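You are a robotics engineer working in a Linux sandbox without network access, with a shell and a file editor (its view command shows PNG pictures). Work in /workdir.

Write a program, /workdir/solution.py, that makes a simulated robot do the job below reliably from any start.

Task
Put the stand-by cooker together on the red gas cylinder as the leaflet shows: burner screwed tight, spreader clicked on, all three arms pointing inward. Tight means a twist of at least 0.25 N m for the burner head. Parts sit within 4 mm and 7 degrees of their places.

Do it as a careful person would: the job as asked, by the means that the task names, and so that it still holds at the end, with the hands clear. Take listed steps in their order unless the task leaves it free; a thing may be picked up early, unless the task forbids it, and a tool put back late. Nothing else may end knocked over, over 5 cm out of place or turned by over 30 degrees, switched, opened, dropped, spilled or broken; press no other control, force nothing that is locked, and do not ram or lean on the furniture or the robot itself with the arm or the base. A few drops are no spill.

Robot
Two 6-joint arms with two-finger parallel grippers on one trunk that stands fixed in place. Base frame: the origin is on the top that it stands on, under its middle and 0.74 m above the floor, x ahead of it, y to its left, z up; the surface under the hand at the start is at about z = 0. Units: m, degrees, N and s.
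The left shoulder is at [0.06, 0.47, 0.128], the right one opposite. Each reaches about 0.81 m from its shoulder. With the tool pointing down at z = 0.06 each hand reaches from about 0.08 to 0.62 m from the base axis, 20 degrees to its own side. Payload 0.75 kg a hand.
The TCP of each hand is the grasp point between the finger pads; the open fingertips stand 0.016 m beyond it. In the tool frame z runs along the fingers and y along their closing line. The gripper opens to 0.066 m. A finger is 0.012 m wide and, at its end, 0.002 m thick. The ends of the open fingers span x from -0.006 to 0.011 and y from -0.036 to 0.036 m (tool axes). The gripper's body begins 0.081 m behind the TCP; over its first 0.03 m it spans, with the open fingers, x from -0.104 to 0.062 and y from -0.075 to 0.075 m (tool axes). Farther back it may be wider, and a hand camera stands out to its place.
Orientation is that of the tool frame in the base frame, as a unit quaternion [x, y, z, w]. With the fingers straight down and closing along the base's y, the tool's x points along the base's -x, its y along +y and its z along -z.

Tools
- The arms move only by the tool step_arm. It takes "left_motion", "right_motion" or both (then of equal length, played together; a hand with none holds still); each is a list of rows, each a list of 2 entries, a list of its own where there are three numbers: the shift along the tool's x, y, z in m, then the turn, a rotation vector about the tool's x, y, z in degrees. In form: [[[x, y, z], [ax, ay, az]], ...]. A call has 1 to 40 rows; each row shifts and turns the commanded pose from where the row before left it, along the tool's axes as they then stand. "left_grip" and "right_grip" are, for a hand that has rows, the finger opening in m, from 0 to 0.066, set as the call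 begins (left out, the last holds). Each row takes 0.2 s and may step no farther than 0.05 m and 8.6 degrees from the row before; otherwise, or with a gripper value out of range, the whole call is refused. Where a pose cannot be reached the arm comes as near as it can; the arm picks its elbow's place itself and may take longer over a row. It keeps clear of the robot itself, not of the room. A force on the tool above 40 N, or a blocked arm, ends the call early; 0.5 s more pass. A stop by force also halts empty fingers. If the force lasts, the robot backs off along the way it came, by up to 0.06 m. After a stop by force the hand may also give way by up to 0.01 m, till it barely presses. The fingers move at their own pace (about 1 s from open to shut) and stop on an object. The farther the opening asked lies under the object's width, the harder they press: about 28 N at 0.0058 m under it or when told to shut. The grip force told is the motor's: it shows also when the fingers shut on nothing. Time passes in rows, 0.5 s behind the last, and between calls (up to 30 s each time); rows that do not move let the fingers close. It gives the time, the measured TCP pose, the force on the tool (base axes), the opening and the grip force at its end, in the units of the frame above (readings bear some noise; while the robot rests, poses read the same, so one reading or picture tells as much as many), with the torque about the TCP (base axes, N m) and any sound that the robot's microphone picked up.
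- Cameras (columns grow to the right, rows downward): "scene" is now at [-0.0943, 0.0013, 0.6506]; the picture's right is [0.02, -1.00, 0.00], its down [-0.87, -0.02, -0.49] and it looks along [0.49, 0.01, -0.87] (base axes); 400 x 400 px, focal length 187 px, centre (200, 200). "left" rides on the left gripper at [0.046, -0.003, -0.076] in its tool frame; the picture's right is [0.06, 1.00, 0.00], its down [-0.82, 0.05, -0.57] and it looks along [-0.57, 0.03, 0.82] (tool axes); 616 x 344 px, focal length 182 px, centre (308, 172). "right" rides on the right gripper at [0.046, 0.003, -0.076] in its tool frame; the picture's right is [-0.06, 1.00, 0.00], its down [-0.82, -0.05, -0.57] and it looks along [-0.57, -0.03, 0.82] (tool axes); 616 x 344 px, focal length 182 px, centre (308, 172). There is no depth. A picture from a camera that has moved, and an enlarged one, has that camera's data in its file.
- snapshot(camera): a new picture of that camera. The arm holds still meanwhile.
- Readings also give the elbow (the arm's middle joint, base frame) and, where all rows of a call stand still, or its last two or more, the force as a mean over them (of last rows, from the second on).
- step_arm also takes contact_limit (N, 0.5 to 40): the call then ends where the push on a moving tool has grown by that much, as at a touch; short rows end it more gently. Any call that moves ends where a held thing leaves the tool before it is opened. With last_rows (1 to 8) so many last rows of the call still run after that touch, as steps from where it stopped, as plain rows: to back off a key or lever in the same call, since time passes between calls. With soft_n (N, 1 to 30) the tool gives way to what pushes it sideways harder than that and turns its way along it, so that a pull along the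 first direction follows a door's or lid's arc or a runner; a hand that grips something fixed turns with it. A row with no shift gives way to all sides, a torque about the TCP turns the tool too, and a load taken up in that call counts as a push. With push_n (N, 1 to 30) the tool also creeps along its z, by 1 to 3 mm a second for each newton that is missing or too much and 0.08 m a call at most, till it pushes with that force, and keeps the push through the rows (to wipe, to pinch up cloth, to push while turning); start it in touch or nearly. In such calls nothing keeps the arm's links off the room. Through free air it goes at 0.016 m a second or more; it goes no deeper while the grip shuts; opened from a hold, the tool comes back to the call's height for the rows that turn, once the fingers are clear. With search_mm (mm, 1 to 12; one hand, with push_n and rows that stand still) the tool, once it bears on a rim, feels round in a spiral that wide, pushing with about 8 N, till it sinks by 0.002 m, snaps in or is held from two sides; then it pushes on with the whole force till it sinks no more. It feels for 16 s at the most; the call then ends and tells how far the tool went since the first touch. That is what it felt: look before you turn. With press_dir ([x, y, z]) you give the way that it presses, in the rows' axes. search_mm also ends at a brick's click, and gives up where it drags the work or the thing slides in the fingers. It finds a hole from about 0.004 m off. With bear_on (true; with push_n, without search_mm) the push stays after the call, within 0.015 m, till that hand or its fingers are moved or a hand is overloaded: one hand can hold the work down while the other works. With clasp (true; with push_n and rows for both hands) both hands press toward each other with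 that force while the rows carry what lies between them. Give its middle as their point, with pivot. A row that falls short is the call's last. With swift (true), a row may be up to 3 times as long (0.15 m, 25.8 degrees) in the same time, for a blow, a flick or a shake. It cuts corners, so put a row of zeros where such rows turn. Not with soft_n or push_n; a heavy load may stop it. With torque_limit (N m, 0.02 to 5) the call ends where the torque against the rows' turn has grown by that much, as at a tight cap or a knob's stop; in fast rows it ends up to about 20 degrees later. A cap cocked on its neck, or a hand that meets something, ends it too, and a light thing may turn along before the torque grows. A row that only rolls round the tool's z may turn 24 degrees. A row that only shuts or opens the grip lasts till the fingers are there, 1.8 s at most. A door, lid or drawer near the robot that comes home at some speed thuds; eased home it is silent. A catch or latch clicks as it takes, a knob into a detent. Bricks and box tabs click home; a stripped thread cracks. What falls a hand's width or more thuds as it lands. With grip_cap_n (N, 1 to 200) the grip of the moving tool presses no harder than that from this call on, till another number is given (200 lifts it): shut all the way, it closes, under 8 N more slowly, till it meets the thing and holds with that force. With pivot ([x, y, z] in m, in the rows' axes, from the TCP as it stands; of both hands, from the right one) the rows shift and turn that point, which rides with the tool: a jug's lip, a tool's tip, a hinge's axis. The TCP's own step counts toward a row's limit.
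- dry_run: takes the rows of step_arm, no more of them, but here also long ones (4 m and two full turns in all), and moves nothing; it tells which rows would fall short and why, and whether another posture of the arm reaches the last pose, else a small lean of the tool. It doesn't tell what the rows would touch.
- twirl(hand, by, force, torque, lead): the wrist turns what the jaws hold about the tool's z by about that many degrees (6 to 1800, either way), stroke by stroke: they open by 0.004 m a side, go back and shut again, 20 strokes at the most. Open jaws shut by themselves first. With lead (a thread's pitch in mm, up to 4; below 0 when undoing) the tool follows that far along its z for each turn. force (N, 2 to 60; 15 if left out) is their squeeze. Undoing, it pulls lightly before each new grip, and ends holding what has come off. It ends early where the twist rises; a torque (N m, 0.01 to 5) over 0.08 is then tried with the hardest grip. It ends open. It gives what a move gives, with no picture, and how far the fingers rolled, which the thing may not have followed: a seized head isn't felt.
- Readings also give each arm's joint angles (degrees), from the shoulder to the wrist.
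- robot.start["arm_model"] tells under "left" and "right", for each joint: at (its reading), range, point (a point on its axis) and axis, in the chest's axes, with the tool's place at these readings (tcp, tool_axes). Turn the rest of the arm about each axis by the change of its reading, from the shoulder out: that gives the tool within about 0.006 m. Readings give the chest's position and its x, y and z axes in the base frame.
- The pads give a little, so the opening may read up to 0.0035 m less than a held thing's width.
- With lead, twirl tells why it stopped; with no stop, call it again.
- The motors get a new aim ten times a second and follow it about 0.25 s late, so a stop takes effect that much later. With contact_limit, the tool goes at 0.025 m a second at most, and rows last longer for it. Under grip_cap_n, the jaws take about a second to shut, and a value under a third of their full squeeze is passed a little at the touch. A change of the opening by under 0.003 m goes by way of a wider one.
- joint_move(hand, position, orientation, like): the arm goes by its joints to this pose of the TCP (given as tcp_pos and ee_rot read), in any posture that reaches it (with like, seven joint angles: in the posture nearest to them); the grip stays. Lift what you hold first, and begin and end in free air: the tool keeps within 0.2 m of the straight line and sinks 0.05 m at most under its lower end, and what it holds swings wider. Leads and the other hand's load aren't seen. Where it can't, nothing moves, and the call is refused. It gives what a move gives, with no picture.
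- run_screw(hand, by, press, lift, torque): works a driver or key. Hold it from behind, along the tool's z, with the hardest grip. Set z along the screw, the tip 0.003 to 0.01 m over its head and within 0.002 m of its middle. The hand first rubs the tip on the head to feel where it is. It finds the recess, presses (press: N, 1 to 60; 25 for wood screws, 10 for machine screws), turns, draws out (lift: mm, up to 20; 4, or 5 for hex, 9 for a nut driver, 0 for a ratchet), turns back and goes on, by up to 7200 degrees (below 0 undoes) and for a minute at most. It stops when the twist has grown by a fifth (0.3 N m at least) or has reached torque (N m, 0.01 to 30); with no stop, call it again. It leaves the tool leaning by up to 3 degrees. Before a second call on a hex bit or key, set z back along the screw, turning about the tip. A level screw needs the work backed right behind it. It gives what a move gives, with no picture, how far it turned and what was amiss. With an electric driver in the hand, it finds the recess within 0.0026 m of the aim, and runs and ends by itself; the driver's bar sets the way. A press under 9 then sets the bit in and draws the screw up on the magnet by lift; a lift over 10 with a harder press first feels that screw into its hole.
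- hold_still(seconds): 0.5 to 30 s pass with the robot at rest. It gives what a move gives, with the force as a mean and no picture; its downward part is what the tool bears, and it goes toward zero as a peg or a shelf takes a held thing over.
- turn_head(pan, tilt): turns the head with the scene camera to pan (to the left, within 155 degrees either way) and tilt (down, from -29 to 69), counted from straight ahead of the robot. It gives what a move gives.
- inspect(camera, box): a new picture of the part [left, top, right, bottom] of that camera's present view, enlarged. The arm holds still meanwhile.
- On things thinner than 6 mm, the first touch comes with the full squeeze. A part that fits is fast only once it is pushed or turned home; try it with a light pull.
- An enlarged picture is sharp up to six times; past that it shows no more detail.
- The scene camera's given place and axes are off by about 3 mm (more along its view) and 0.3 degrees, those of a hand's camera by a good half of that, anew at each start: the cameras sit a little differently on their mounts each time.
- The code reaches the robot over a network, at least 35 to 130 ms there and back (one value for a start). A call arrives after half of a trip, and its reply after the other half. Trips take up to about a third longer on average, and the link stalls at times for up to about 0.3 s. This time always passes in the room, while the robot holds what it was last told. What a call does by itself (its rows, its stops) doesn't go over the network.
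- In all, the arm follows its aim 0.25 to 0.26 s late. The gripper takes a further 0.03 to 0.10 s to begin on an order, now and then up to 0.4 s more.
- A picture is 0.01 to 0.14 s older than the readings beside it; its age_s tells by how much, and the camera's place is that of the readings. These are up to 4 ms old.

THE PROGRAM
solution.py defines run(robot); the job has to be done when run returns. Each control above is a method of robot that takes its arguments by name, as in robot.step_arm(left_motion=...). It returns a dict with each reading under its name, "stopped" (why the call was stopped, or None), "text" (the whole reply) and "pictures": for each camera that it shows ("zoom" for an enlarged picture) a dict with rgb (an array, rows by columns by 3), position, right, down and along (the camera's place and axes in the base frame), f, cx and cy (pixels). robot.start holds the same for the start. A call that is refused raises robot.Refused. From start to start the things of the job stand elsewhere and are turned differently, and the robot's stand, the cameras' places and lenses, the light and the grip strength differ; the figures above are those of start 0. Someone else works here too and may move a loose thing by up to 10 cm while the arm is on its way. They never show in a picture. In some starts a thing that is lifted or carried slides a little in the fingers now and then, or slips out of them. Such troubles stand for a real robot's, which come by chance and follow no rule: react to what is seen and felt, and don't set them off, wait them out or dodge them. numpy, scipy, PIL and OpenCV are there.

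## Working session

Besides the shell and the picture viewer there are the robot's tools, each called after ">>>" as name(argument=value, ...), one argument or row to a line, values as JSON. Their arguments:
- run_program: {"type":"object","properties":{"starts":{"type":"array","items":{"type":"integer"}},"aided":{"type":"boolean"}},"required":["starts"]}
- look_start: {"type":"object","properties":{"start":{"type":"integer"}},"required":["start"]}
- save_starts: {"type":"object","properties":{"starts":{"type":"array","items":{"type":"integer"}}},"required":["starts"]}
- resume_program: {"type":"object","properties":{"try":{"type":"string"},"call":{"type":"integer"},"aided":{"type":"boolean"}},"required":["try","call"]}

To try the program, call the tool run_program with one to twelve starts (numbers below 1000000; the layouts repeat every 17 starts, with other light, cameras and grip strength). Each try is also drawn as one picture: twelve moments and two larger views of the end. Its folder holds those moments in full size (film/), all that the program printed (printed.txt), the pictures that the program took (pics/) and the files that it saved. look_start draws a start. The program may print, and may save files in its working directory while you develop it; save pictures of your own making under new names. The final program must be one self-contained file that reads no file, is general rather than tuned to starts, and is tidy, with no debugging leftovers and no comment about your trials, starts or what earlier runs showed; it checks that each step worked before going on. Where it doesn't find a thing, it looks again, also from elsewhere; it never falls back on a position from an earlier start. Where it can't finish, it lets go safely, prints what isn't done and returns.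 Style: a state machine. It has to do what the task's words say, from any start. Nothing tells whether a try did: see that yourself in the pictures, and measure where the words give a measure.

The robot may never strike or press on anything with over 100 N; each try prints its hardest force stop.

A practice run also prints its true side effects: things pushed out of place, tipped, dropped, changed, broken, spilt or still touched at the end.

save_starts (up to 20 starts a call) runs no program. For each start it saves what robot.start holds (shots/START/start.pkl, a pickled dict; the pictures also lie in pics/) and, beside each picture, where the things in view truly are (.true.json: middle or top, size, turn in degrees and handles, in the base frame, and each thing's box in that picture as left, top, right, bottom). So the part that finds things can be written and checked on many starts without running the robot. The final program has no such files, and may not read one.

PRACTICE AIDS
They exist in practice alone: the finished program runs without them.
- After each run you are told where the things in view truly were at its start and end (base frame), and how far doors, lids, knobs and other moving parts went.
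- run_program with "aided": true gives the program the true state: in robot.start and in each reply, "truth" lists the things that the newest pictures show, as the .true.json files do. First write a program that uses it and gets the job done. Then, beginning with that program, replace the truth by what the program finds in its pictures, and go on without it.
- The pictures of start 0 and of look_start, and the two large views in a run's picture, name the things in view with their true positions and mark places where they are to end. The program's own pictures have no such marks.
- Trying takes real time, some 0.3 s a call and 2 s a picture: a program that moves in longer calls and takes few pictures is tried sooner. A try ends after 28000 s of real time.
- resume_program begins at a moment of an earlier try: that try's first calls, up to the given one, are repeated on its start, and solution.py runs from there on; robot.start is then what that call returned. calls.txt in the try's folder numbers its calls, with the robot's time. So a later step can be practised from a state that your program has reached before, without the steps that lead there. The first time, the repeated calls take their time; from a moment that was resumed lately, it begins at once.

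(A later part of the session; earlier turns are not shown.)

```bash
mkdir -p /workdir/dev; cd /workdir; cat > dev/base.py <<'EOF'
import numpy as np, json, pickle
from scipy.spatial.transform import Rotation as Rot
from PIL import Image
np.set_printoptions(precision=4, suppress=True, linewidth=160)

def proj(pic, P):
    d = np.asarray(P, float) - pic['position']
    z = d @ pic['along']
    return np.stack([pic['cx'] + pic['f'] * (d @ pic['right']) / z, pic['cy'] + pic['f'] * (d @ pic['down']) / z], -1)

def down(yaw, pitch=0):
    return Rot.from_euler('z', yaw, degrees=True) * Rot.from_quat([0, 1, 0, 0]) * Rot.from_euler('y', pitch, degrees=True)

class Arm:
    def __init__(s, robot, hand):
        s.robot, s.hand = robot, hand
        r = robot.start
        s.p = np.array(r[hand + '_tcp_pos']); s.R = Rot.from_quat(r[hand + '_ee_rot'])
    def rows(s, p, R, step=0.03, turn=8):
        p = np.array(p, float)
        rv = (s.R.inv() * R).as_rotvec()
        n = max(1, int(np.ceil(max(np.linalg.norm(p - s.p) / step, np.degrees(np.linalg.norm(rv)) / turn))))
        rows = []; Rc = s.R
        for i in range(n):
            rows.append([Rc.inv().apply((p - s.p) / n).tolist(), np.degrees(rv / n).tolist()])
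            Rc = Rc * Rot.from_rotvec(rv / n)
        return rows
    def go(s, p, R=None, grip=None, step=0.03, turn=8, **kw):
        R = s.R if R is None else R
        rows = s.rows(p, R, step, turn)
        for i in range(0, len(rows), 40):
            a = {s.hand + '_motion': rows[i:i + 40]}
            if grip is not None: a[s.hand + '_grip'] = grip
            r = s.robot.step_arm(**a, **kw)
        s.p, s.R = np.array(p, float), R
        s.r = r
        m = np.array(r[s.hand + '_tcp_pos']); mr = Rot.from_quat(r[s.hand + '_ee_rot'])
        print('go', s.hand, s.p, 'err', m - s.p, np.degrees((mr * R.inv()).as_rotvec()).round(2), 'F', r[s.hand + '_ft_force'], 'M', r[s.hand + '_moment'], 'w', r[s.hand + '_width'], r['stopped'], r[s.hand + '_joint angles'])
        return r

def thing(r, name):
    return [t for t in r['truth'] if t['name'] == name]
def zoom(robot, cam, pic, P, half):
    u, v = proj(pic, P)
    return robot.inspect(camera=cam, box=[int(u - half), int(v - half), int(u + half), int(v + half)])
EOF
cat > dev/e1.py <<'EOF'
def run(robot):
    L, R = Arm(robot, 'left'), Arm(robot, 'right')
    print(robot.start['truth'])
    r = L.go([0.3, 0.42, 0.3], down(0))
    print(r['text']); print(r.keys(), r['pictures'].keys())
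    R.go([0.3, -0.40, 0.3], down(0))
    r = robot.turn_head(pan=0, tilt=45)
    print(r['text'], r['pictures'].keys())
    r = robot.snapshot(camera='scene'); pic = r['pictures']['scene']
    print(r['text'])
    print(r['truth'])
    z = zoom(robot, 'scene', pic, [0.62, 0.03, 0.133], 50)
    print(z['text'], {k: (v.shape if k == 'rgb' else v) for k, v in z['pictures']['zoom'].items()})
    for y in (0.13, 0.03, -0.07):
        zoom(robot, 'scene', pic, [0.62, y, 0.18], 25)
        zoom(robot, 'scene', pic, [0.60, y, 0.07], 25)
    for n in ['small gas cylinder', 'wind shield', 'burner head', 'flame spreader', 'arm holder']:
        zoom(robot, 'scene', pic, thing(r, n)[0]['centre'], 33)
    R.go([0.38, -0.05, 0.3], down(0, 30))
    r = robot.snapshot(camera='right')
    R.go([0.38, -0.05, 0.3], down(0, -30))
    r = robot.snapshot(camera='right')
EOF
cat dev/base.py dev/e1.py > solution.py
```

```text
(no output)
```

>>> run_program(
  starts=[0],
  aided=true,
)

```text
start 0: the program crashed; ended at 8 s after 15 calls; force stops 0; side effects: none; picture: runs/003_start0/film.png
truly, at the start (base frame, m): small gas cylinder middle [0.315, 0.045, 0.089], turned -86.0 degrees; wind shield middle [0.12, 0.14, 0.017], turned 137.0 degrees; pot support arm middle [0.213, -0.154, 0.073], turned -86.0 degrees; pot support arm middle [0.268, -0.151, 0.073], turned -86.0 degrees; pot support arm middle [0.323, -0.147, 0.073], turned -86.0 degrees; burner head middle [0.489, 0.112, 0.032], turned -152.0 degrees; flame spreader middle [0.387, 0.247, 0.014], turned 72.0 degrees; arm holder middle [0.268, -0.155, 0.026], turned -86.0 degrees; fresh quail egg middle [0.3, -0.305, 0.023], turned 139.0 degrees; fresh quail egg middle [0.25, -0.305, 0.023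], turned 127.0 degrees; burner board middle [0.427, 0.225, 0.011], turned -84.0 degrees; fresh quail egg middle [0.3, -0.355, 0.023], turned -177.0 degrees; fresh quail egg middle [0.25, -0.355, 0.023], turned 49.0 degrees; pulp egg holder middle [0.275, -0.355, 0.007], turned -90.0 degrees; fresh quail egg middle [0.3, -0.405, 0.023], turned -147.0 degrees; upper egg tier middle [0.445, -0.345, 0.01], turned -90.0 degrees
truly, at the end (base frame, m): small gas cylinder middle [0.315, 0.045, 0.089], turned -86.0 degrees; wind shield middle [0.12, 0.14, 0.017], turned 137.0 degrees; pot support arm middle [0.213, -0.154, 0.073], turned -86.0 degrees; pot support arm middle [0.268, -0.151, 0.073], turned -86.0 degrees; pot support arm middle [0.323, -0.147, 0.073], turned -86.0 degrees; burner head middle [0.489, 0.112, 0.032], turned -152.0 degrees; flame spreader middle [0.387, 0.247, 0.014], turned 72.0 degrees; fresh quail egg middle [0.3, -0.405, 0.023], turned -147.0 degrees; fresh quail egg middle [0.3, -0.355, 0.023], turned -177.0 degrees; fresh quail egg middle [0.25, -0.405, 0.023], turned 5.0 degrees; fresh quail egg middle [0.25, -0.355, 0.023], turned 49.0 degrees; fresh quail egg middle [0.3, -0.305, 0.023], turned 139.0 degrees; fresh quail egg middle [0.25, -0.305, 0.023], turned 127.0 degrees; pulp egg holder middle [0.275, -0.355, 0.007], turned -90.0 degrees; napkin middle [0.421, 0.406, 0.017], its own corners [[0.494, 0.496, 0.005], [0.331, 0.504, 0.005], [0.328, 0.309, 0.005], [0.52, 0.309, 0.031]], 43% lying open; washing tray middle [0.423, 0.505, 0.02], turned -90.0 degrees
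, 0.131]}, {'name': 'burner head', 'centre': [0.489, 0.112, 0.032], 'size': [0.052, 0.051, 0.063], 'yaw': -152.0, 'tilt': 0, 'foot_top_z': [0.0, 0.063]}, {'name': 'flame spreader', 'centre': [0.387, 0.247, 0.014], 'size': [0.044, 0.043, 0.012], 'yaw': 72.0, 'tilt': 0, 'foot_top_z': [0.008, 0.02]}, {'name': 'fresh quail egg', 'centre': [0.3, -0.405, 0.023], 'size': [0.034, 0.027, 0.027], 'yaw': -147.0, 'tilt': 90, 'foot_top_z': [0.006, 0.04]}, {'name': 'fresh quail egg', 'centre': [0.3, -0.355, 0.023], 'size': [0.034, 0.027, 0.027], 'yaw': -177.0, 'tilt': 90, 'foot_top_z': [0.006, 0.04]}, {'name': 'fresh quail egg', 'centre': [0.25, -0.405, 0.023], 'size': [0.034, 0.027, 0.027], 'yaw': 5.0, 'tilt': 90, 'foot_top_z': [0.006, 0.04]}, {'name': 'fresh quail egg', 'centre': [0.25, -0.355, 0.023], 'size': [0.034, 0.027, 0.027], 'yaw': 49.0, 'tilt': 90, 'foot_top_z': [0.006, 0.04]}, {'name': 'fresh quail egg', 'centre': [0.3, -0.305, 0.023], 'size': [0.034, 0.027, 0.027], 'yaw': 139.0, 'tilt': 90, 'foot_top_z': [0.006, 0.04]}, {'name': 'fresh quail egg', 'centre': [0.25, -0.305, 0.023], 'size': [0.034, 0.027, 0.027], 'yaw': 127.0, 'tilt': 90, 'foot_top_z': [0.006, 0.04]}, {'name': 'pulp egg holder', 'centre': [0.275, -0.355, 0.007], 'size': [0.15, 0.1, 0.014], 'yaw': -90.0, 'tilt': 0, 'foot_top_z': [0.0, 0.014]}, {'name': 'napkin', 'centre': [0.421, 0.406, 0.017], 'corners': [[0.331, 0.504, 0.005], [0.328, 0.309, 0.005], [0.52, 0.309, 0.031], [0.521, 0.484, 0.026]], 'top_z': 0.049, 'own_corners': [[0.494, 0.496, 0.005], [0.331, 0.504, 0.005], [0.328, 0.309, 0.005], [0.52, 0.309, 0.031]], 'lies_open': 0.43}, {'name': 'washing tray', 'centre': [0.423, 0.505, 0.02], 'size': [0.4, 0.21, 0.04], 'yaw': -90.0, 'tilt': 0, 'foot_top_z': [0.0, 0.04]}]
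4.00 times; it has an f, cx and cy of its own {'position': array([-0.0787,  0.    ,  0.6711]), 'right': array([ 0.0003, -1.    ,  0.    ]), 'down': array([-0.7072, -0.0002, -0.707 ]), 'along': array([ 0.707 ,  0.0002, -0.7072]), 'f': 748.2, 'cx': 228.0, 'cy': 300.0, 'age_s': 0.043, 'rgb': (400, 400, 3)}
Traceback (most recent call last):
  File "solution.py", line 63, in run
    zoom(robot, 'scene', pic, thing(r, n)[0]['centre'], 33)
                              ~~~~~~~~~~~^^^
IndexError: list index out of range
```

```bash
cd /workdir; ls runs/003_start0 runs/003_start0/pics; cut -c1-600 runs/003_start0/printed.txt | head -70; cat runs/003_start0/calls.txt
```

```text
runs/003_start0:
calls.txt
film
film.png
pics
printed.txt
solution.py

runs/003_start0/pics:
000_left.json
000_left.png
000_right.json
000_right.png
000_scene.json
000_scene.png
005_scene.json
005_scene.png
006_zoom.json
006_zoom.png
007_zoom.json
007_zoom.png
008_zoom.json
008_zoom.png
009_zoom.json
009_zoom.png
010_zoom.json
010_zoom.png
011_zoom.json
011_zoom.png
012_zoom.json
012_zoom.png
013_zoom.json
013_zoom.png
014_zoom.json
014_zoom.png
015_zoom.json
015_zoom.png
016_zoom.json
016_zoom.png
[{'name': 'small gas cylinder', 'centre': [0.315, 0.045, 0.089], 'size': [0.177, 0.177, 0.178], 'yaw': -86.0, 'tilt': 0, 'foot_top_z': [0.0, 0.178]}, {'name': 'wind shield', 'centre': [0.12, 0.14, 0.017], 'size': [0.112, 0.112, 0.033], 'yaw': 137.0, 'tilt': 0, 'foot_top_z': [0.0, 0.033]}, {'name': 'pot support arm', 'centre': [0.213, -0.154, 0.073], 'size': [0.047, 0.008, 0.115], 'yaw': -86.0, 'tilt': 1, 'foot_top_z': [0.015, 0.131]}, {'name': 'pot support arm', 'centre': [0.268, -0.151, 0.073], 'size': [0.047, 0.008, 0.115], 'yaw': -86.0, 'tilt': 1, 'foot_top_z': [0.015, 0.131]}, {'name': 'po
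go left [0.3  0.42 0.3 ] err [ 0.003   0.0014 -0.0018] [-0.46  0.23  0.11] F [5.7, -1.9, 3.5] M [0.0, -0.22, 0.06] w 0.0659 None [11.0, -19.5, 0.0, 96.5, 0.5, 103.1, 11.1]
t: 2.8
left_tcp_pos: [0.303, 0.4214, 0.2982]
left_ee_rot: [-0.001, 1.0, -0.004, -0.002]
left_ft_force: [5.7, -1.9, 3.5]
left_moment: [0.0, -0.22, 0.06]
left_width: 0.0659
left_gripper_force: 0.0
left_joint angles: [11.0, -19.5, 0.0, 96.5, 0.5, 103.1, 11.1]
left_elbow: [0.0194, 0.4778, 0.4311]
right_tcp_pos: [0.3156, -0.1574, 0.2733]
right_ee_rot: [-0.003, 1.0, -0.004, -0.005]
right_ft_force: [0.0, 1.0, 0.3]
right_moment: [-0.06, -0.06, -0.03]
right_width: 0.0662
right_gripper_force: 0.1
right_joint angles: [50.6, 10.4, 0.0, 68.0, 0.2, 102.4, 50.3]
right_elbow: [0.1301, -0.3825, 0.4149]
left joints allow a turn about the tool's z of: [180.0, -160.0]
chest position: [0.0, -0.0001, 0.128]
chest axes: [[1.0, 0.0, 0.0], [0.0, 1.0, 0.0], [0.0, 0.0, 1.0]]
head pan, tilt: [1.2, 60.8]
dict_keys(['stopped', 'text', 't', 'left_tcp_pos', 'left_ee_rot', 'left_ft_force', 'left_moment', 'left_width', 'left_gripper_force', 'left_joint angles', 'left_elbow', 'right_tcp_pos', 'right_ee_rot', 'right_ft_force', 'right_moment', 'right_width', 'right_gripper_force', 'right_joint angles', 'right_elbow', "left joints allow a turn about the tool's z of", 'chest position', 'chest axes', 'head pan, tilt', 'truth', 'pictures']) dict_keys([])
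go right [ 0.3 -0.4  0.3] err [ 0.0014 -0.0007 -0.002 ] [ 0.23  0.   -0.11] F [6.0, 1.5, 3.0] M [-0.04, -0.16, -0.04] w 0.0662 None [15.8, -19.1, 0.0, 96.2, 0.3, 102.8, 16.0]
t: 6.5
left_tcp_pos: [0.3025, 0.4216, 0.2982]
left_ee_rot: [0.001, 1.0, -0.005, -0.003]
left_ft_force: [4.3, -0.1, 2.6]
left_moment: [0.01, -0.18, 0.0]
left_width: 0.0659
left_gripper_force: 0.0
left_joint angles: [10.8, -19.6, 0.0, 96.7, 0.7, 103.2, 10.7]
left_elbow: [0.0139, 0.4789, 0.4314]
right_tcp_pos: [0.3012, -0.4008, 0.2978]
right_ee_rot: [0.001, 1.0, 0.003, -0.001]
right_ft_force: [5.8, 1.4, 2.7]
right_moment: [-0.05, -0.13, -0.03]
right_width: 0.0662
right_gripper_force: 0.0
right_joint angles: [15.8, -19.1, 0.0, 96.3, 0.3, 102.8, 16.0]
right_elbow: [0.0192, -0.4811, 0.434]
chest position: [0.0, -0.0001, 0.128]
chest axes: [[1.0, 0.0, 0.0], [0.0, 1.0, 0.0], [0.0, 0.0, 1.0]]
head pan, tilt: [0.0, 45.0] dict_keys([])
taken
[{'name': 'small gas cylinder', 'centre': [0.315, 0.045, 0.089], 'size': [0.177, 0.177, 0.178], 'yaw': -86.0, 'tilt': 0, 'foot_top_z': [0.0, 0.178]}, {'name': 'wind shield', 'centre': [0.12, 0.14, 0.017], 'size': [0.112, 0.112, 0.033], 'yaw': 137.0, 'tilt': 0, 'foot_top_z': [0.0, 0.033]}, {'name': 'pot support arm', 'centre': [0.213, -0.154, 0.073], 'size': [0.047, 0.008, 0.115], 'yaw': -86.0, 'tilt': 1, 'foot_top_z': [0.015, 0.131]}, {'name': 'pot support arm', 'centre': [0.268, -0.151, 0.073], 'size': [0.047, 0.008, 0.115], 'yaw': -86.0, 'tilt': 1, 'foot_top_z': [0.015, 0.131]}, {'name': 'po
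4.00 times; it has an f, cx and cy of its own {'position': array([-0.0787,  0.    ,  0.6711]), 'right': array([ 0.0003, -1.    ,  0.    ]), 'down': array([-0.7072, -0.0002, -0.707 ]), 'along': array([ 0.707 ,  0.0002, -0.7072]), 'f': 748.2, 'cx': 228.0, 'cy': 300.0, 'age_s': 0.043, 'rgb': (400, 400, 3)}
Traceback (most recent call last):
  File "solution.py", line 63, in run
    zoom(robot, 'scene', pic, thing(r, n)[0]['centre'], 33)
                              ~~~~~~~~~~~^^^
IndexError: list index out of range
1 2.8 s step_arm
2 5.2 s step_arm
3 6.5 s turn_head
4 6.6 s snapshot
5 6.8 s inspect
6 6.9 s inspect
7 7.0 s inspect
8 7.1 s inspect
9 7.3 s inspect
10 7.4 s inspect
11 7.5 s inspect
12 7.7 s inspect
13 7.8 s inspect
14 7.9 s inspect
15 8.0 s inspect
```

View /workdir/runs/003_start0/film.png

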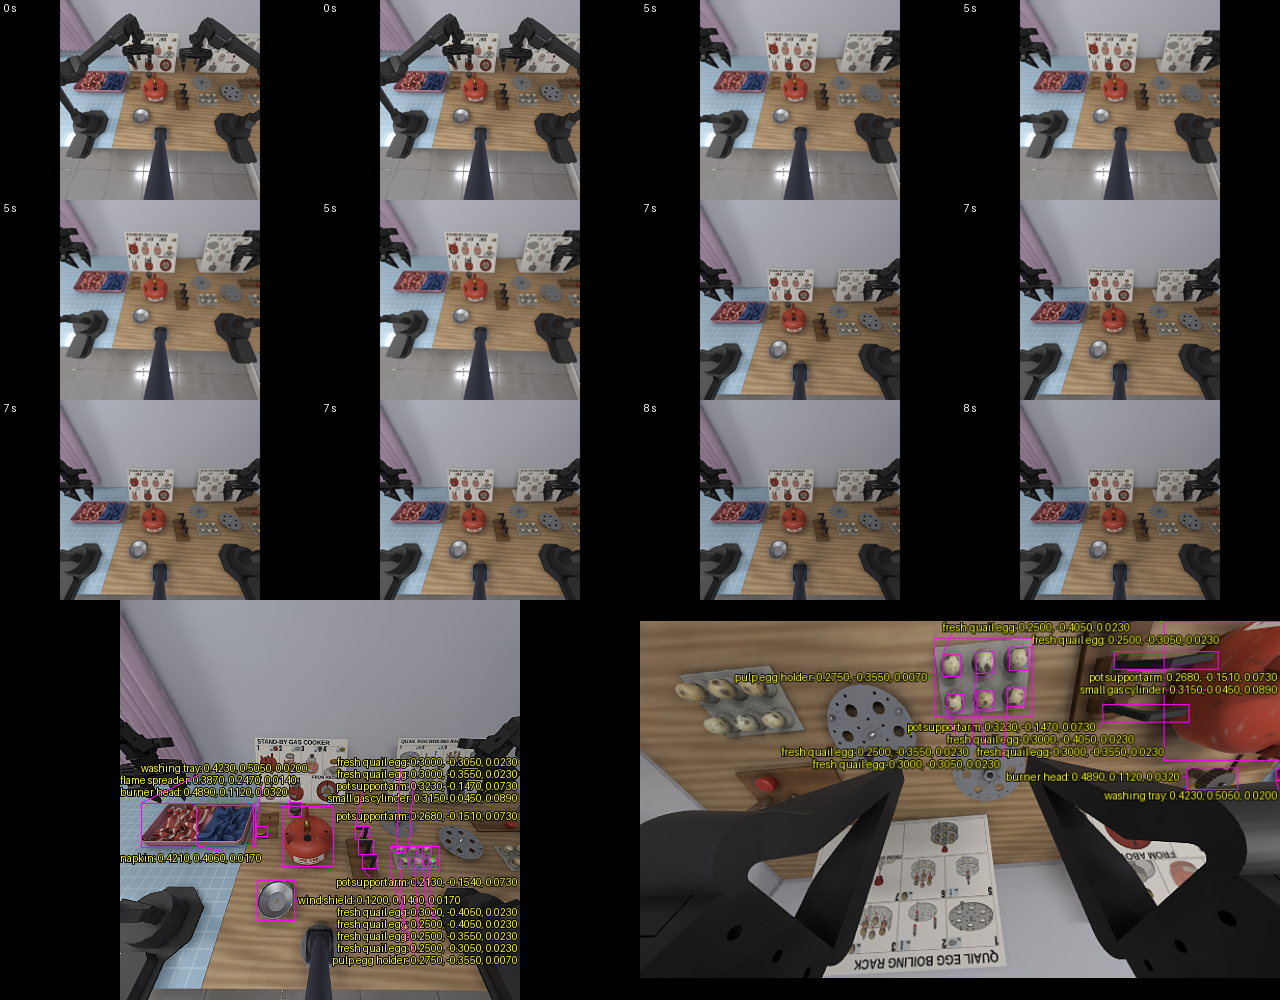

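```bash
cd /workdir; cat > dev/mont.py <<'EOF'
import sys,glob
from PIL import Image, ImageDraw
def mont(files,out,cols=3,scale=1.0):
    ims=[Image.open(f).convert('RGB') for f in files]
    w=int(max(i.width for i in ims)*scale);h=int(max(i.height for i in ims)*scale)
    rows=(len(ims)+cols-1)//cols
    W=Image.new('RGB',(w*cols,h*rows))
    for k,(im,f) in enumerate(zip(ims,files)):
        im=im.resize((int(im.width*scale),int(im.height*scale)),Image.LANCZOS)
        ImageDraw.Draw(im).text((3,3),f.split('/')[-1][:-4],fill=(255,255,0))
        W.paste(im,((k%cols)*w,(k//cols)*h))
    W.save(out)
if __name__=='__main__':
    mont(sys.argv[4:],sys.argv[1],int(sys.argv[2]),float(sys.argv[3]))
EOF
P=runs/003_start0/pics; python3 dev/mont.py /tmp/a.png 3 1.3 $P/007_zoom.png $P/009_zoom.png $P/011_zoom.png $P/008_zoom.png $P/010_zoom.png $P/012_zoom.png;  python3 dev/mont.py /tmp/b.png 3 1.3 $P/006_zoom.png $P/01[3-6]_zoom.png
```

```text
(no output)
```

View /tmp/a.png

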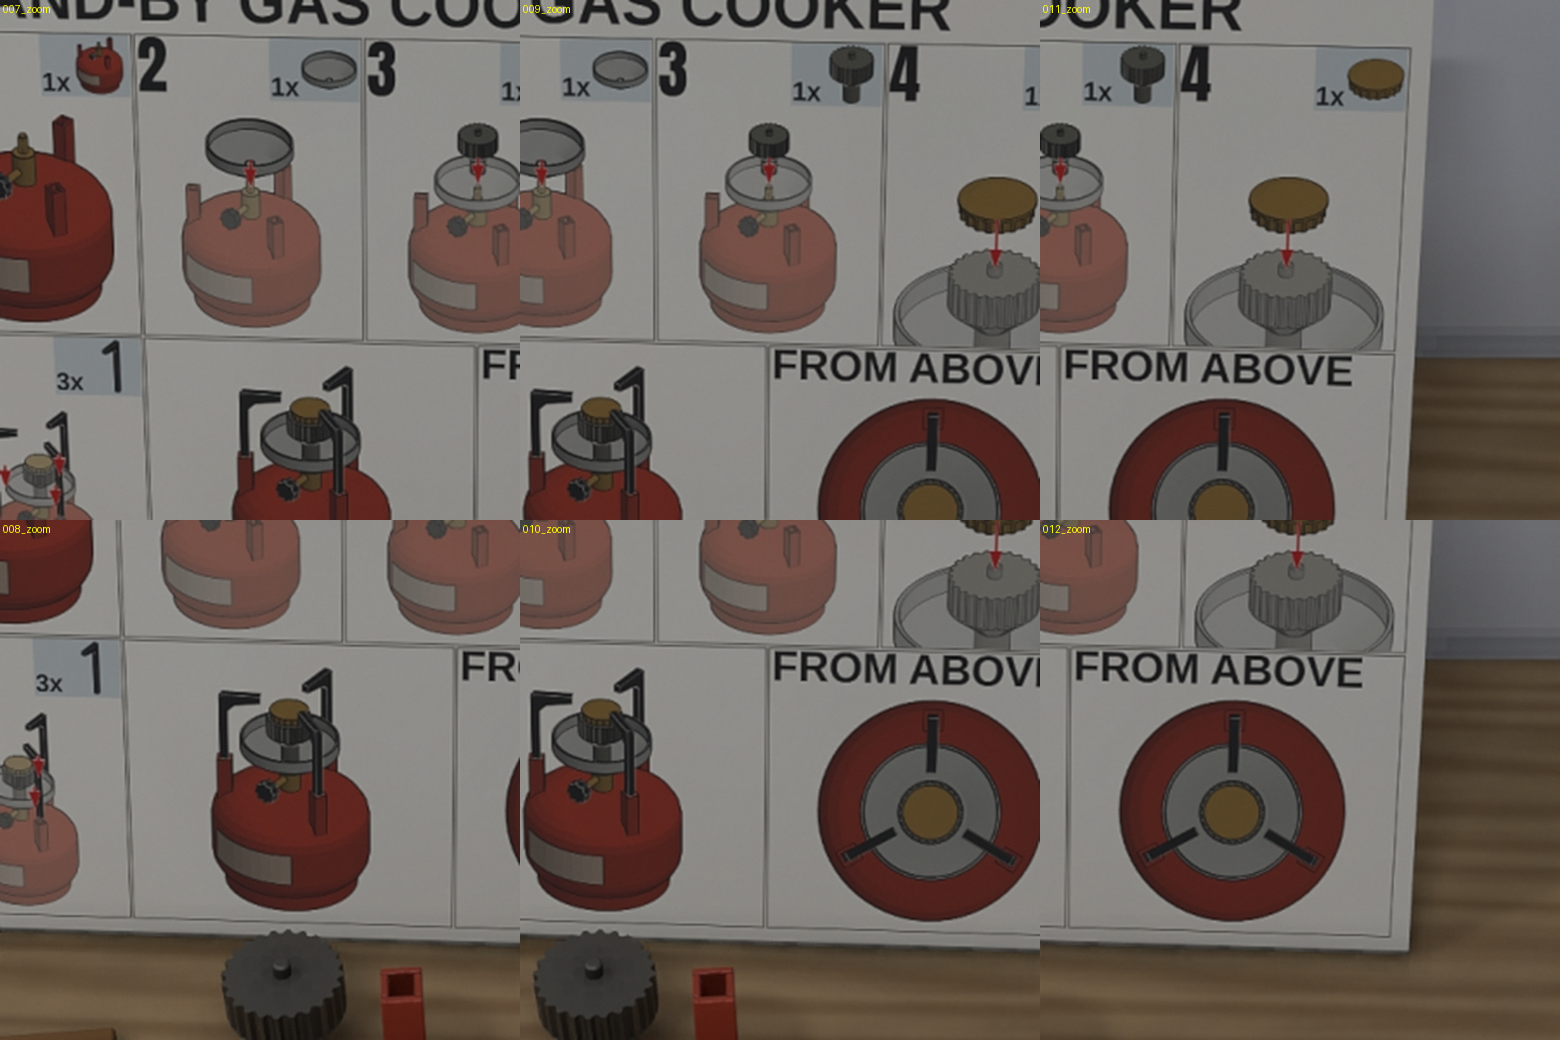

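View /tmp/b.png

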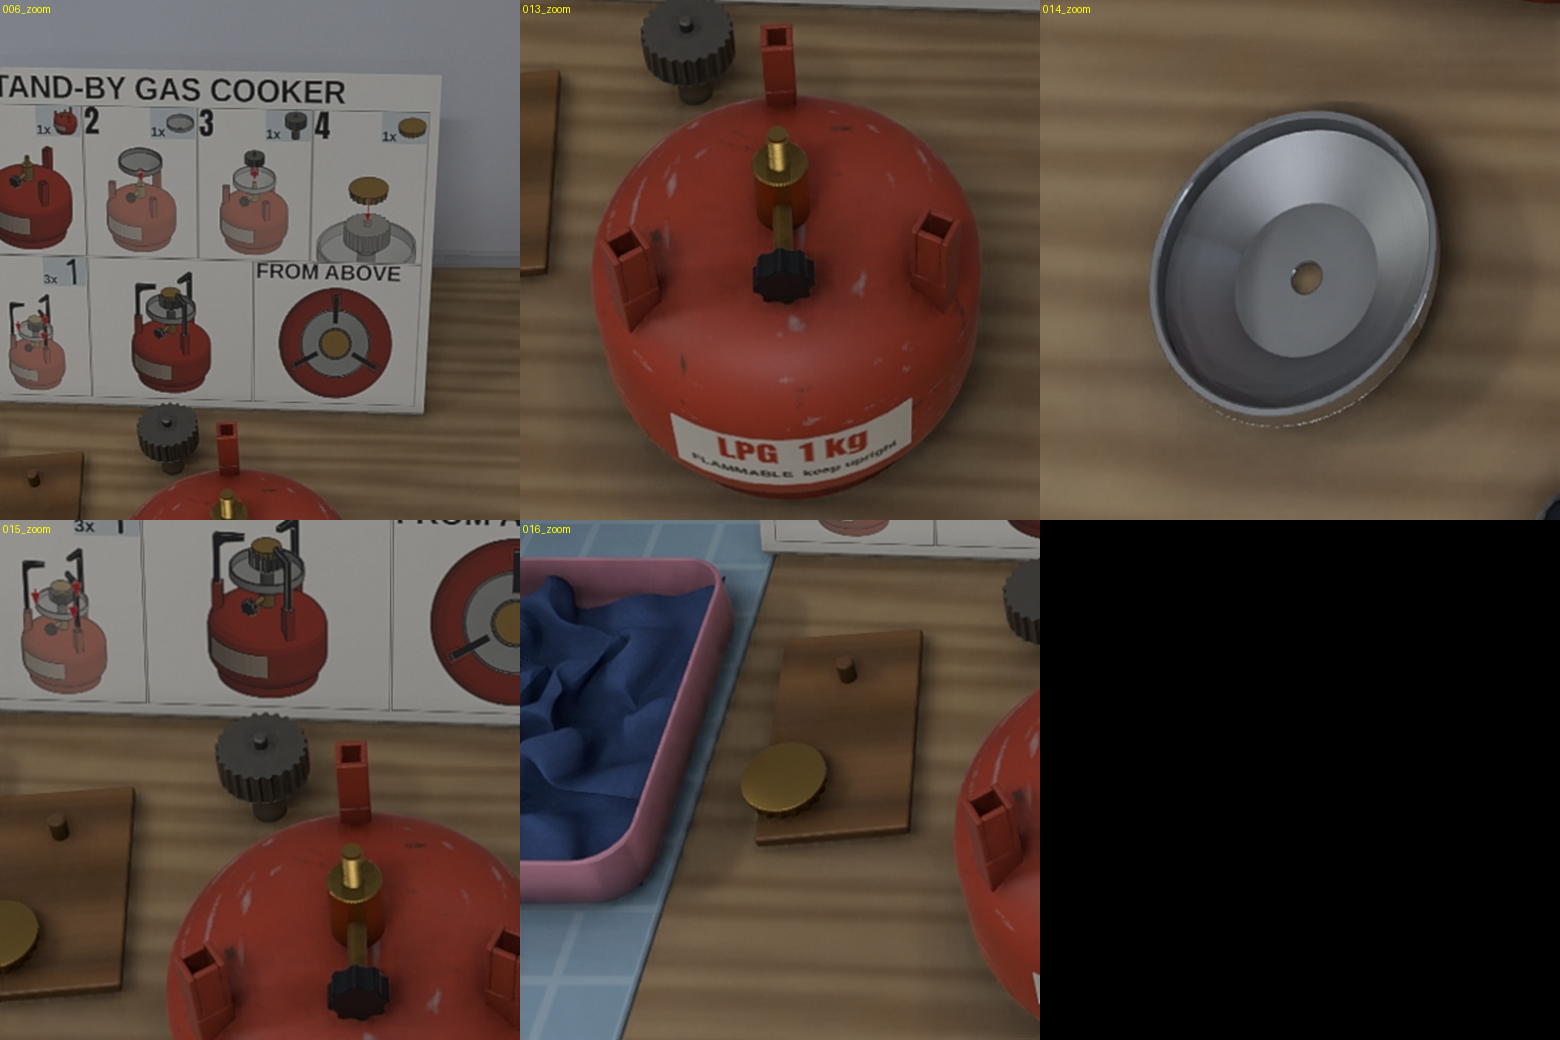

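```bash
cd /workdir; python3 -c "
import json,pickle
for i in range(17):
    T={}
    for c in ['scene','left','right']:
        for t in json.load(open(f'shots/{i}/pics/000_{c}.true.json'))['things']:
            if t['name'] in ('burner head','flame spreader','wind shield','small gas cylinder','pot support arm'): T[t['name']]=t
    for k,t in T.items():
        if t['tilt']>1 or i==5 or set(t)-{'name','centre','size','yaw','tilt','foot_top_z','box'}: print(i,t)
"
cat > dev/e2.py <<'EOF'
def run(robot):
    L, R = Arm(robot, 'left'), Arm(robot, 'right')
    r = L.go([0.2, 0.45, 0.33], down(0))
    R.go([0.2, -0.45, 0.33], down(0))
    r = robot.turn_head(pan=8, tilt=58)
    r0 = r = robot.snapshot(camera='scene'); pic = r['pictures']['scene']
    json.dump(r['truth'], open('truth.json', 'w'))
    for n in ['small gas cylinder', 'wind shield', 'burner head', 'flame spreader', 'pot support arm']:
        t = thing(r0, n)
        if t:
            c = np.mean([x['centre'] for x in t], 0)
            if n.startswith('small'): c[2] = 0.14
            zoom(robot, 'scene', pic, c, 33)
EOF
cat dev/base.py dev/e2.py > solution.py
```

```text
1 {'name': 'flame spreader', 'centre': [0.334, 0.359, 0.01], 'size': [0.044, 0.043, 0.012], 'yaw': -150.0, 'tilt': 13, 'foot_top_z': [-0.002, 0.023], 'box': [526, 75, 559, 104]}
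2 {'name': 'burner head', 'centre': [0.456, 0.311, 0.024], 'size': [0.052, 0.051, 0.063], 'yaw': -7.0, 'tilt': 78, 'foot_top_z': [-0.016, 0.064], 'box': [497, 146, 525, 153]}
3 {'name': 'burner head', 'centre': [0.49, 0.219, 0.024], 'size': [0.052, 0.051, 0.063], 'yaw': -25.0, 'tilt': 78, 'foot_top_z': [-0.018, 0.066], 'box': [484, 150, 503, 155]}
5 {'name': 'small gas cylinder', 'centre': [0.304, 0.06, 0.089], 'size': [0.177, 0.177, 0.178], 'yaw': -89.0, 'tilt': 0, 'foot_top_z': [0.0, 0.178], 'box': [336, 29, 523, 163]}
5 {'name': 'wind shield', 'centre': [0.108, 0.168, 0.017], 'size': [0.112, 0.112, 0.033], 'yaw': 161.0, 'tilt': 0, 'foot_top_z': [0.0, 0.033]}
5 {'name': 'pot support arm', 'centre': [0.417, -0.088, 0.073], 'size': [0.047, 0.008, 0.115], 'yaw': -90.0, 'tilt': 1, 'foot_top_z': [0.015, 0.131], 'box': [289, 167, 319, 198]}
5 {'name': 'burner head', 'centre': [0.485, 0.215, 0.04], 'size': [0.052, 0.051, 0.063], 'yaw': 89.0, 'tilt': 0, 'foot_top_z': [0.008, 0.071]}
5 {'name': 'flame spreader', 'centre': [0.456, 0.318, 0.006], 'size': [0.044, 0.043, 0.012], 'yaw': -88.0, 'tilt': 0, 'foot_top_z': [0.0, 0.012], 'box': [489, 157, 505, 163]}
12 {'name': 'flame spreader', 'centre': [0.381, 0.254, 0.012], 'size': [0.044, 0.043, 0.012], 'yaw': 96.0, 'tilt': 17, 'foot_top_z': [-0.002, 0.025], 'box': [508, 107, 536, 130]}
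```

>>> run_program(
  starts=[1,2,3,5,12],
  aided=true,
)

```text
start 1: the program ran to its end; ended at 8 s after 9 calls; force stops 0; side effects: none; picture: runs/004_start1/film.png
truly, at the start (base frame, m): small gas cylinder middle [0.351, 0.148, 0.089], turned 178.0 degrees; wind shield middle [0.106, 0.267, 0.017], turned -3.0 degrees; pot support arm middle [0.156, -0.04, 0.073], turned -124.0 degrees; pot support arm middle [0.202, -0.07, 0.073], turned -124.0 degrees; pot support arm middle [0.248, -0.101, 0.073], turned -124.0 degrees; burner head middle [0.1, 0.154, 0.032], turned 76.0 degrees; flame spreader middle [0.334, 0.359, 0.01], turned -150.0 degrees; burner board middle [0.371, 0.301, 0.011], turned -91.0 degrees; arm holder middle [0.2, -0.074, 0.026], turned -124.0 degrees; fresh quail egg middle [0.25, -0.205, 0.023], turned 139.0 degrees; fresh quail egg middle [0.2, -0.205, 0.023], turned 127.0 degrees; fresh quail egg middle [0.25, -0.255, 0.023], turned -177.0 degrees; fresh quail egg middle [0.2, -0.255, 0.023], turned 49.0 degrees; stand-by cooker leaflet middle [0.601, 0.213, 0.133], turned -93.0 degrees; napkin middle [0.371, 0.506, 0.017], its own corners [[0.444, 0.596, 0.005], [0.282, 0.603, 0.005], [0.278, 0.408, 0.005], [0.47, 0.409, 0.031]], 43% lying open; pulp egg holder middle [0.225, -0.255, 0.007], turned -90.0 degrees
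truly, at the end (base frame, m): small gas cylinder middle [0.351, 0.148, 0.089], turned 178.0 degrees; wind shield middle [0.106, 0.267, 0.017], turned -3.0 degrees; pot support arm middle [0.156, -0.04, 0.073], turned -124.0 degrees; pot support arm middle [0.202, -0.07, 0.073], turned -124.0 degrees; pot support arm middle [0.248, -0.101, 0.073], turned -124.0 degrees; burner head middle [0.1, 0.154, 0.032], turned 76.0 degrees; flame spreader middle [0.334, 0.359, 0.01], turned -150.0 degrees; egg rack base middle [0.29, -0.46, 0.016], turned -90.0 degrees; fresh quail egg middle [0.2, -0.305, 0.023], turned 5.0 degrees; fresh quail egg middle [0.25, -0.305, 0.023], turned -147.0 degrees; napkin middle [0.371, 0.506, 0.017], its own corners [[0.444, 0.596, 0.005], [0.282, 0.603, 0.005], [0.278, 0.408, 0.005], [0.47, 0.409, 0.031]], 43% lying open; fresh quail egg middle [0.2, -0.255, 0.023], turned 49.0 degrees; fresh quail egg middle [0.25, -0.255, 0.023], turned -177.0 degrees; pulp egg holder middle [0.225, -0.255, 0.007], turned -90.0 degrees; fresh quail egg middle [0.2, -0.205, 0.023], turned 127.0 degrees; burner board middle [0.371, 0.301, 0.011], turned -91.0 degrees
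go left [0.2  0.45 0.33] err [ 0.0009 -0.0006  0.0002] [-0.23 -0.34  0.23] F [2.8, -0.7, 2.8] M [0.01, -0.21, 0.02] w 0.0659 None [8.2, -36.7, 0.0, 101.9, 0.1, 114.4, 8.4]
go right [ 0.2  -0.45  0.33] err [-0.0004 -0.0037 -0.0005] [ 0.8  -0.34 -0.34] F [3.2, 0.5, 4.2] M [-0.03, -0.23, -0.03] w 0.0661 None [5.5, -37.0, 0.0, 102.2, 0.9, 114.5, 6.1]

start 2: the program ran to its end; ended at 7 s after 9 calls; force stops 0; side effects: none; picture: runs/004_start2/film.png
truly, at the start (base frame, m): small gas cylinder middle [0.306, 0.08, 0.089], turned -99.0 degrees; wind shield middle [0.072, 0.161, 0.017], turned -173.0 degrees; pot support arm middle [0.298, -0.114, 0.073], turned -105.0 degrees; pot support arm middle [0.351, -0.128, 0.073], turned -105.0 degrees; pot support arm middle [0.404, -0.142, 0.073], turned -105.0 degrees; burner head middle [0.456, 0.311, 0.024], turned -7.0 degrees; flame spreader middle [0.248, 0.279, 0.006], turned 154.0 degrees; arm holder middle [0.35, -0.132, 0.026], turned -105.0 degrees; burner board middle [0.397, 0.249, 0.011], turned -90.0 degrees; fresh quail egg middle [0.25, -0.255, 0.023], turned 139.0 degrees; fresh quail egg middle [0.2, -0.255, 0.023], turned 127.0 degrees; fresh quail egg middle [0.25, -0.305, 0.023], turned -177.0 degrees; fresh quail egg middle [0.2, -0.305, 0.023], turned 49.0 degrees; pulp egg holder middle [0.225, -0.305, 0.007], turned -90.0 degrees; stand-by cooker leaflet middle [0.609, 0.096, 0.133], turned -91.0 degrees; upper egg tier middle [0.395, -0.295, 0.01], turned -90.0 degrees
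truly, at the end (base frame, m): small gas cylinder middle [0.306, 0.08, 0.089], turned -99.0 degrees; wind shield middle [0.072, 0.161, 0.017], turned -173.0 degrees; pot support arm middle [0.298, -0.114, 0.073], turned -105.0 degrees; pot support arm middle [0.351, -0.128, 0.073], turned -105.0 degrees; pot support arm middle [0.404, -0.142, 0.073], turned -105.0 degrees; burner head middle [0.456, 0.311, 0.024], turned -7.0 degrees; flame spreader middle [0.248, 0.279, 0.006], turned 154.0 degrees; fresh quail egg middle [0.2, -0.355, 0.023], turned 5.0 degrees; fresh quail egg middle [0.25, -0.355, 0.023], turned -147.0 degrees; egg rack base middle [0.29, -0.51, 0.016], turned -90.0 degrees; fresh quail egg middle [0.2, -0.305, 0.023], turned 49.0 degrees; fresh quail egg middle [0.25, -0.305, 0.023], turned -177.0 degrees; napkin middle [0.371, 0.458, 0.017], its own corners [[0.443, 0.549, 0.005], [0.281, 0.556, 0.005], [0.278, 0.361, 0.005], [0.471, 0.362, 0.031]], 43% lying open; pulp egg holder middle [0.225, -0.305, 0.007], turned -90.0 degrees; fresh quail egg middle [0.2, -0.255, 0.023], turned 127.0 degrees; fresh quail egg middle [0.25, -0.255, 0.023], turned 139.0 degrees
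go left [0.2  0.45 0.33] err [0.0034 0.0014 0.001 ] [-0.57 -0.34  0.23] F [3.0, -0.7, 2.6] M [0.05, -0.25, 0.04] w 0.0659 None [6.6, -36.2, 0.0, 101.5, 0.6, 114.4, 7.0]
go right [ 0.2  -0.45  0.33] err [-0.0005  0.0007  0.0002] [ 0.92 -0.34 -0.11] F [3.4, 0.5, 3.6] M [-0.08, -0.2, -0.05] w 0.0659 None [7.3, -36.9, 0.0, 102.0, 0.9, 114.5, 7.7]

start 3: the program ran to its end; ended at 8 s after 9 calls; force stops 0; side effects: none; picture: runs/004_start3/film.png
truly, at the start (base frame, m): small gas cylinder middle [0.327, 0.007, 0.089], turned -90.0 degrees; wind shield middle [0.226, 0.198, 0.017], turned 177.0 degrees; pot support arm middle [0.224, -0.15, 0.073], turned -101.0 degrees; pot support arm middle [0.278, -0.16, 0.073], turned -101.0 degrees; pot support arm middle [0.332, -0.171, 0.073], turned -101.0 degrees; burner head middle [0.49, 0.219, 0.024], turned -25.0 degrees; flame spreader middle [0.388, 0.166, 0.014], turned -98.0 degrees; arm holder middle [0.278, -0.164, 0.026], turned -101.0 degrees; burner board middle [0.427, 0.161, 0.011], turned -98.0 degrees; fresh quail egg middle [0.3, -0.355, 0.023], turned 139.0 degrees; fresh quail egg middle [0.25, -0.355, 0.023], turned 127.0 degrees; fresh quail egg middle [0.3, -0.405, 0.023], turned -177.0 degrees; fresh quail egg middle [0.25, -0.405, 0.023], turned 49.0 degrees; pulp egg holder middle [0.275, -0.405, 0.007], turned -90.0 degrees; upper egg tier middle [0.445, -0.395, 0.01], turned -90.0 degrees; stand-by cooker leaflet middle [0.655, 0.0, 0.133], turned -90.0 degrees
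truly, at the end (base frame, m): small gas cylinder middle [0.327, 0.007, 0.089], turned -90.0 degrees; wind shield middle [0.226, 0.198, 0.017], turned 177.0 degrees; pot support arm middle [0.224, -0.15, 0.073], turned -101.0 degrees; pot support arm middle [0.278, -0.16, 0.073], turned -101.0 degrees; pot support arm middle [0.332, -0.171, 0.073], turned -101.0 degrees; burner head middle [0.49, 0.219, 0.024], turned -25.0 degrees; flame spreader middle [0.388, 0.166, 0.014], turned -98.0 degrees; fresh quail egg middle [0.25, -0.455, 0.023], turned 5.0 degrees; fresh quail egg middle [0.25, -0.405, 0.023], turned 49.0 degrees; fresh quail egg middle [0.3, -0.455, 0.023], turned -147.0 degrees; fresh quail egg middle [0.25, -0.355, 0.023], turned 127.0 degrees; fresh quail egg middle [0.3, -0.405, 0.023], turned -177.0 degrees; fresh quail egg middle [0.3, -0.355, 0.023], turned 139.0 degrees; pulp egg holder middle [0.275, -0.405, 0.007], turned -90.0 degrees; egg rack base middle [0.34, -0.61, 0.016], turned -90.0 degrees; washing tray middle [0.423, 0.457, 0.02], turned -90.0 degrees
go left [0.2  0.45 0.33] err [-0.0005  0.0008 -0.0002] [-0.92 -0.46  0.34] F [3.2, -0.4, 2.1] M [0.04, -0.2, 0.02] w 0.0659 None [6.7, -37.0, 0.0, 102.2, 0.9, 114.4, 7.3]
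go right [ 0.2  -0.45  0.33] err [-0.001  -0.0015  0.0004] [ 0.69 -0.46 -0.34] F [2.9, -0.8, 4.1] M [-0.03, -0.18, -0.04] w 0.0661 None [6.7, -37.1, 0.0, 102.1, 0.7, 114.5, 7.2]

start 5: the program ran to its end; ended at 8 s after 9 calls; force stops 0; side effects: none; picture: runs/004_start5/film.png
truly, at the start (base frame, m): small gas cylinder middle [0.304, 0.06, 0.089], turned -89.0 degrees; wind shield middle [0.108, 0.168, 0.017], turned 161.0 degrees; pot support arm middle [0.307, -0.088, 0.073], turned -90.0 degrees; pot support arm middle [0.362, -0.088, 0.073], turned -90.0 degrees; pot support arm middle [0.417, -0.088, 0.073], turned -90.0 degrees; burner head middle [0.485, 0.215, 0.04], turned 89.0 degrees; flame spreader middle [0.456, 0.318, 0.006], turned -88.0 degrees; arm holder middle [0.362, -0.092, 0.026], turned -90.0 degrees; fresh quail egg middle [0.3, -0.255, 0.023], turned 139.0 degrees; fresh quail egg middle [0.25, -0.255, 0.023], turned 127.0 degrees; burner board middle [0.452, 0.246, 0.011], turned -92.0 degrees; fresh quail egg middle [0.3, -0.305, 0.023], turned -177.0 degrees; fresh quail egg middle [0.25, -0.305, 0.023], turned 49.0 degrees; pulp egg holder middle [0.275, -0.305, 0.007], turned -90.0 degrees; fresh quail egg middle [0.3, -0.355, 0.023], turned -147.0 degrees; fresh quail egg middle [0.25, -0.355, 0.023], turned 5.0 degrees
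truly, at the end (base frame, m): small gas cylinder middle [0.304, 0.06, 0.089], turned -89.0 degrees; wind shield middle [0.108, 0.168, 0.017], turned 161.0 degrees; pot support arm middle [0.307, -0.088, 0.073], turned -90.0 degrees; pot support arm middle [0.362, -0.088, 0.073], turned -90.0 degrees; pot support arm middle [0.417, -0.088, 0.073], turned -90.0 degrees; burner head middle [0.485, 0.215, 0.04], turned 89.0 degrees; flame spreader middle [0.456, 0.318, 0.006], turned -88.0 degrees; fresh quail egg middle [0.25, -0.355, 0.023], turned 5.0 degrees; fresh quail egg middle [0.3, -0.355, 0.023], turned -147.0 degrees; fresh quail egg middle [0.25, -0.305, 0.023], turned 49.0 degrees; egg rack base middle [0.34, -0.51, 0.016], turned -90.0 degrees; fresh quail egg middle [0.3, -0.305, 0.023], turned -177.0 degrees; pulp egg holder middle [0.275, -0.305, 0.007], turned -90.0 degrees; fresh quail egg middle [0.25, -0.255, 0.023], turned 127.0 degrees; fresh quail egg middle [0.3, -0.255, 0.023], turned 139.0 degrees; napkin middle [0.421, 0.456, 0.017], its own corners [[0.494, 0.546, 0.005], [0.331, 0.554, 0.005], [0.328, 0.359, 0.005], [0.52, 0.359, 0.031]], 43% lying open
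go left [0.2  0.45 0.33] err [ 0.0029  0.0035 -0.0013] [-0.57 -0.46 -0.11] F [3.8, 0.9, 3.6] M [0.03, -0.15, 0.06] w 0.0662 None [5.8, -36.6, 0.0, 102.2, 0.6, 114.0, 5.9]
go right [ 0.2  -0.45  0.33] err [ 0.0006 -0.0001  0.    ] [ 0.8  -0.34 -0.23] F [2.1, 0.0, 3.7] M [-0.07, -0.15, -0.04] w 0.0658 None [7.0, -36.7, 0.0, 101.9, 0.8, 114.4, 7.5]

start 12: the program ran to its end; ended at 8 s after 9 calls; force stops 0; side effects: none; picture: runs/004_start12/film.png
truly, at the start (base frame, m): small gas cylinder middle [0.248, 0.035, 0.089], turned -103.0 degrees; wind shield middle [0.141, 0.235, 0.017], turned 13.0 degrees; pot support arm middle [0.207, -0.154, 0.073], turned -80.0 degrees; pot support arm middle [0.261, -0.145, 0.073], turned -80.0 degrees; pot support arm middle [0.315, -0.136, 0.073], turned -80.0 degrees; burner head middle [0.413, -0.122, 0.032], turned 138.0 degrees; flame spreader middle [0.381, 0.254, 0.012], turned 96.0 degrees; arm holder middle [0.262, -0.149, 0.026], turned -80.0 degrees; burner board middle [0.348, 0.21, 0.011], turned -98.0 degrees; fresh quail egg middle [0.25, -0.305, 0.023], turned 139.0 degrees; fresh quail egg middle [0.2, -0.305, 0.023], turned 127.0 degrees; fresh quail egg middle [0.25, -0.355, 0.023], turned -177.0 degrees; stand-by cooker leaflet middle [0.586, 0.062, 0.133], turned -90.0 degrees; fresh quail egg middle [0.2, -0.355, 0.023], turned 49.0 degrees; upper egg tier middle [0.395, -0.345, 0.01], turned -90.0 degrees; pulp egg holder middle [0.225, -0.355, 0.007], turned -90.0 degrees
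truly, at the end (base frame, m): small gas cylinder middle [0.248, 0.035, 0.089], turned -103.0 degrees; wind shield middle [0.141, 0.235, 0.017], turned 13.0 degrees; pot support arm middle [0.207, -0.154, 0.073], turned -80.0 degrees; pot support arm middle [0.261, -0.145, 0.073], turned -80.0 degrees; pot support arm middle [0.315, -0.136, 0.073], turned -80.0 degrees; burner head middle [0.413, -0.122, 0.032], turned 138.0 degrees; flame spreader middle [0.381, 0.254, 0.012], turned 96.0 degrees; fresh quail egg middle [0.2, -0.405, 0.023], turned 5.0 degrees; fresh quail egg middle [0.25, -0.405, 0.023], turned -147.0 degrees; fresh quail egg middle [0.2, -0.355, 0.023], turned 49.0 degrees; fresh quail egg middle [0.25, -0.355, 0.023], turned -177.0 degrees; fresh quail egg middle [0.2, -0.305, 0.023], turned 127.0 degrees; pulp egg holder middle [0.225, -0.355, 0.007], turned -90.0 degrees; fresh quail egg middle [0.25, -0.305, 0.023], turned 139.0 degrees; egg rack base middle [0.29, -0.56, 0.016], turned -90.0 degrees; napkin middle [0.371, 0.406, 0.017], its own corners [[0.444, 0.496, 0.005], [0.281, 0.504, 0.005], [0.278, 0.309, 0.005], [0.47, 0.309, 0.031]], 43% lying open
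go left [0.2  0.45 0.33] err [ 0.0004  0.0007 -0.0003] [-0.57 -0.23  0.  ] F [3.0, -1.1, 2.5] M [0.03, -0.18, 0.05] w 0.066 None [7.0, -36.7, 0.0, 102.0, 0.7, 114.5, 7.2]
go right [ 0.2  -0.45  0.33] err [ 0.0012 -0.0009  0.0002] [ 0.57 -0.46  0.  ] F [2.8, 0.6, 2.9] M [-0.04, -0.23, -0.03] w 0.0659 None [6.9, -36.7, 0.0, 101.9, 0.6, 114.4, 7.1]
```

```bash
cd /workdir; ls runs/004_start1/pics | grep png | tr '\n' ' '; python3 dev/mont.py /tmp/a.png 4 1.1 runs/004_start1/pics/00{5,6,9}*.png runs/004_start1/pics/010*.png runs/004_start2/pics/00{5,8}*.png runs/004_start3/pics/008*.png runs/004_start5/pics/008*.png runs/004_start12/pics/00{8,9}*.png runs/004_start2/pics/010*.png runs/004_start5/pics/006*.png
```

```text
000_left.png 000_right.png 000_scene.png 005_scene.png 006_zoom.png 007_zoom.png 008_zoom.png 009_zoom.png 010_zoom.png 
```

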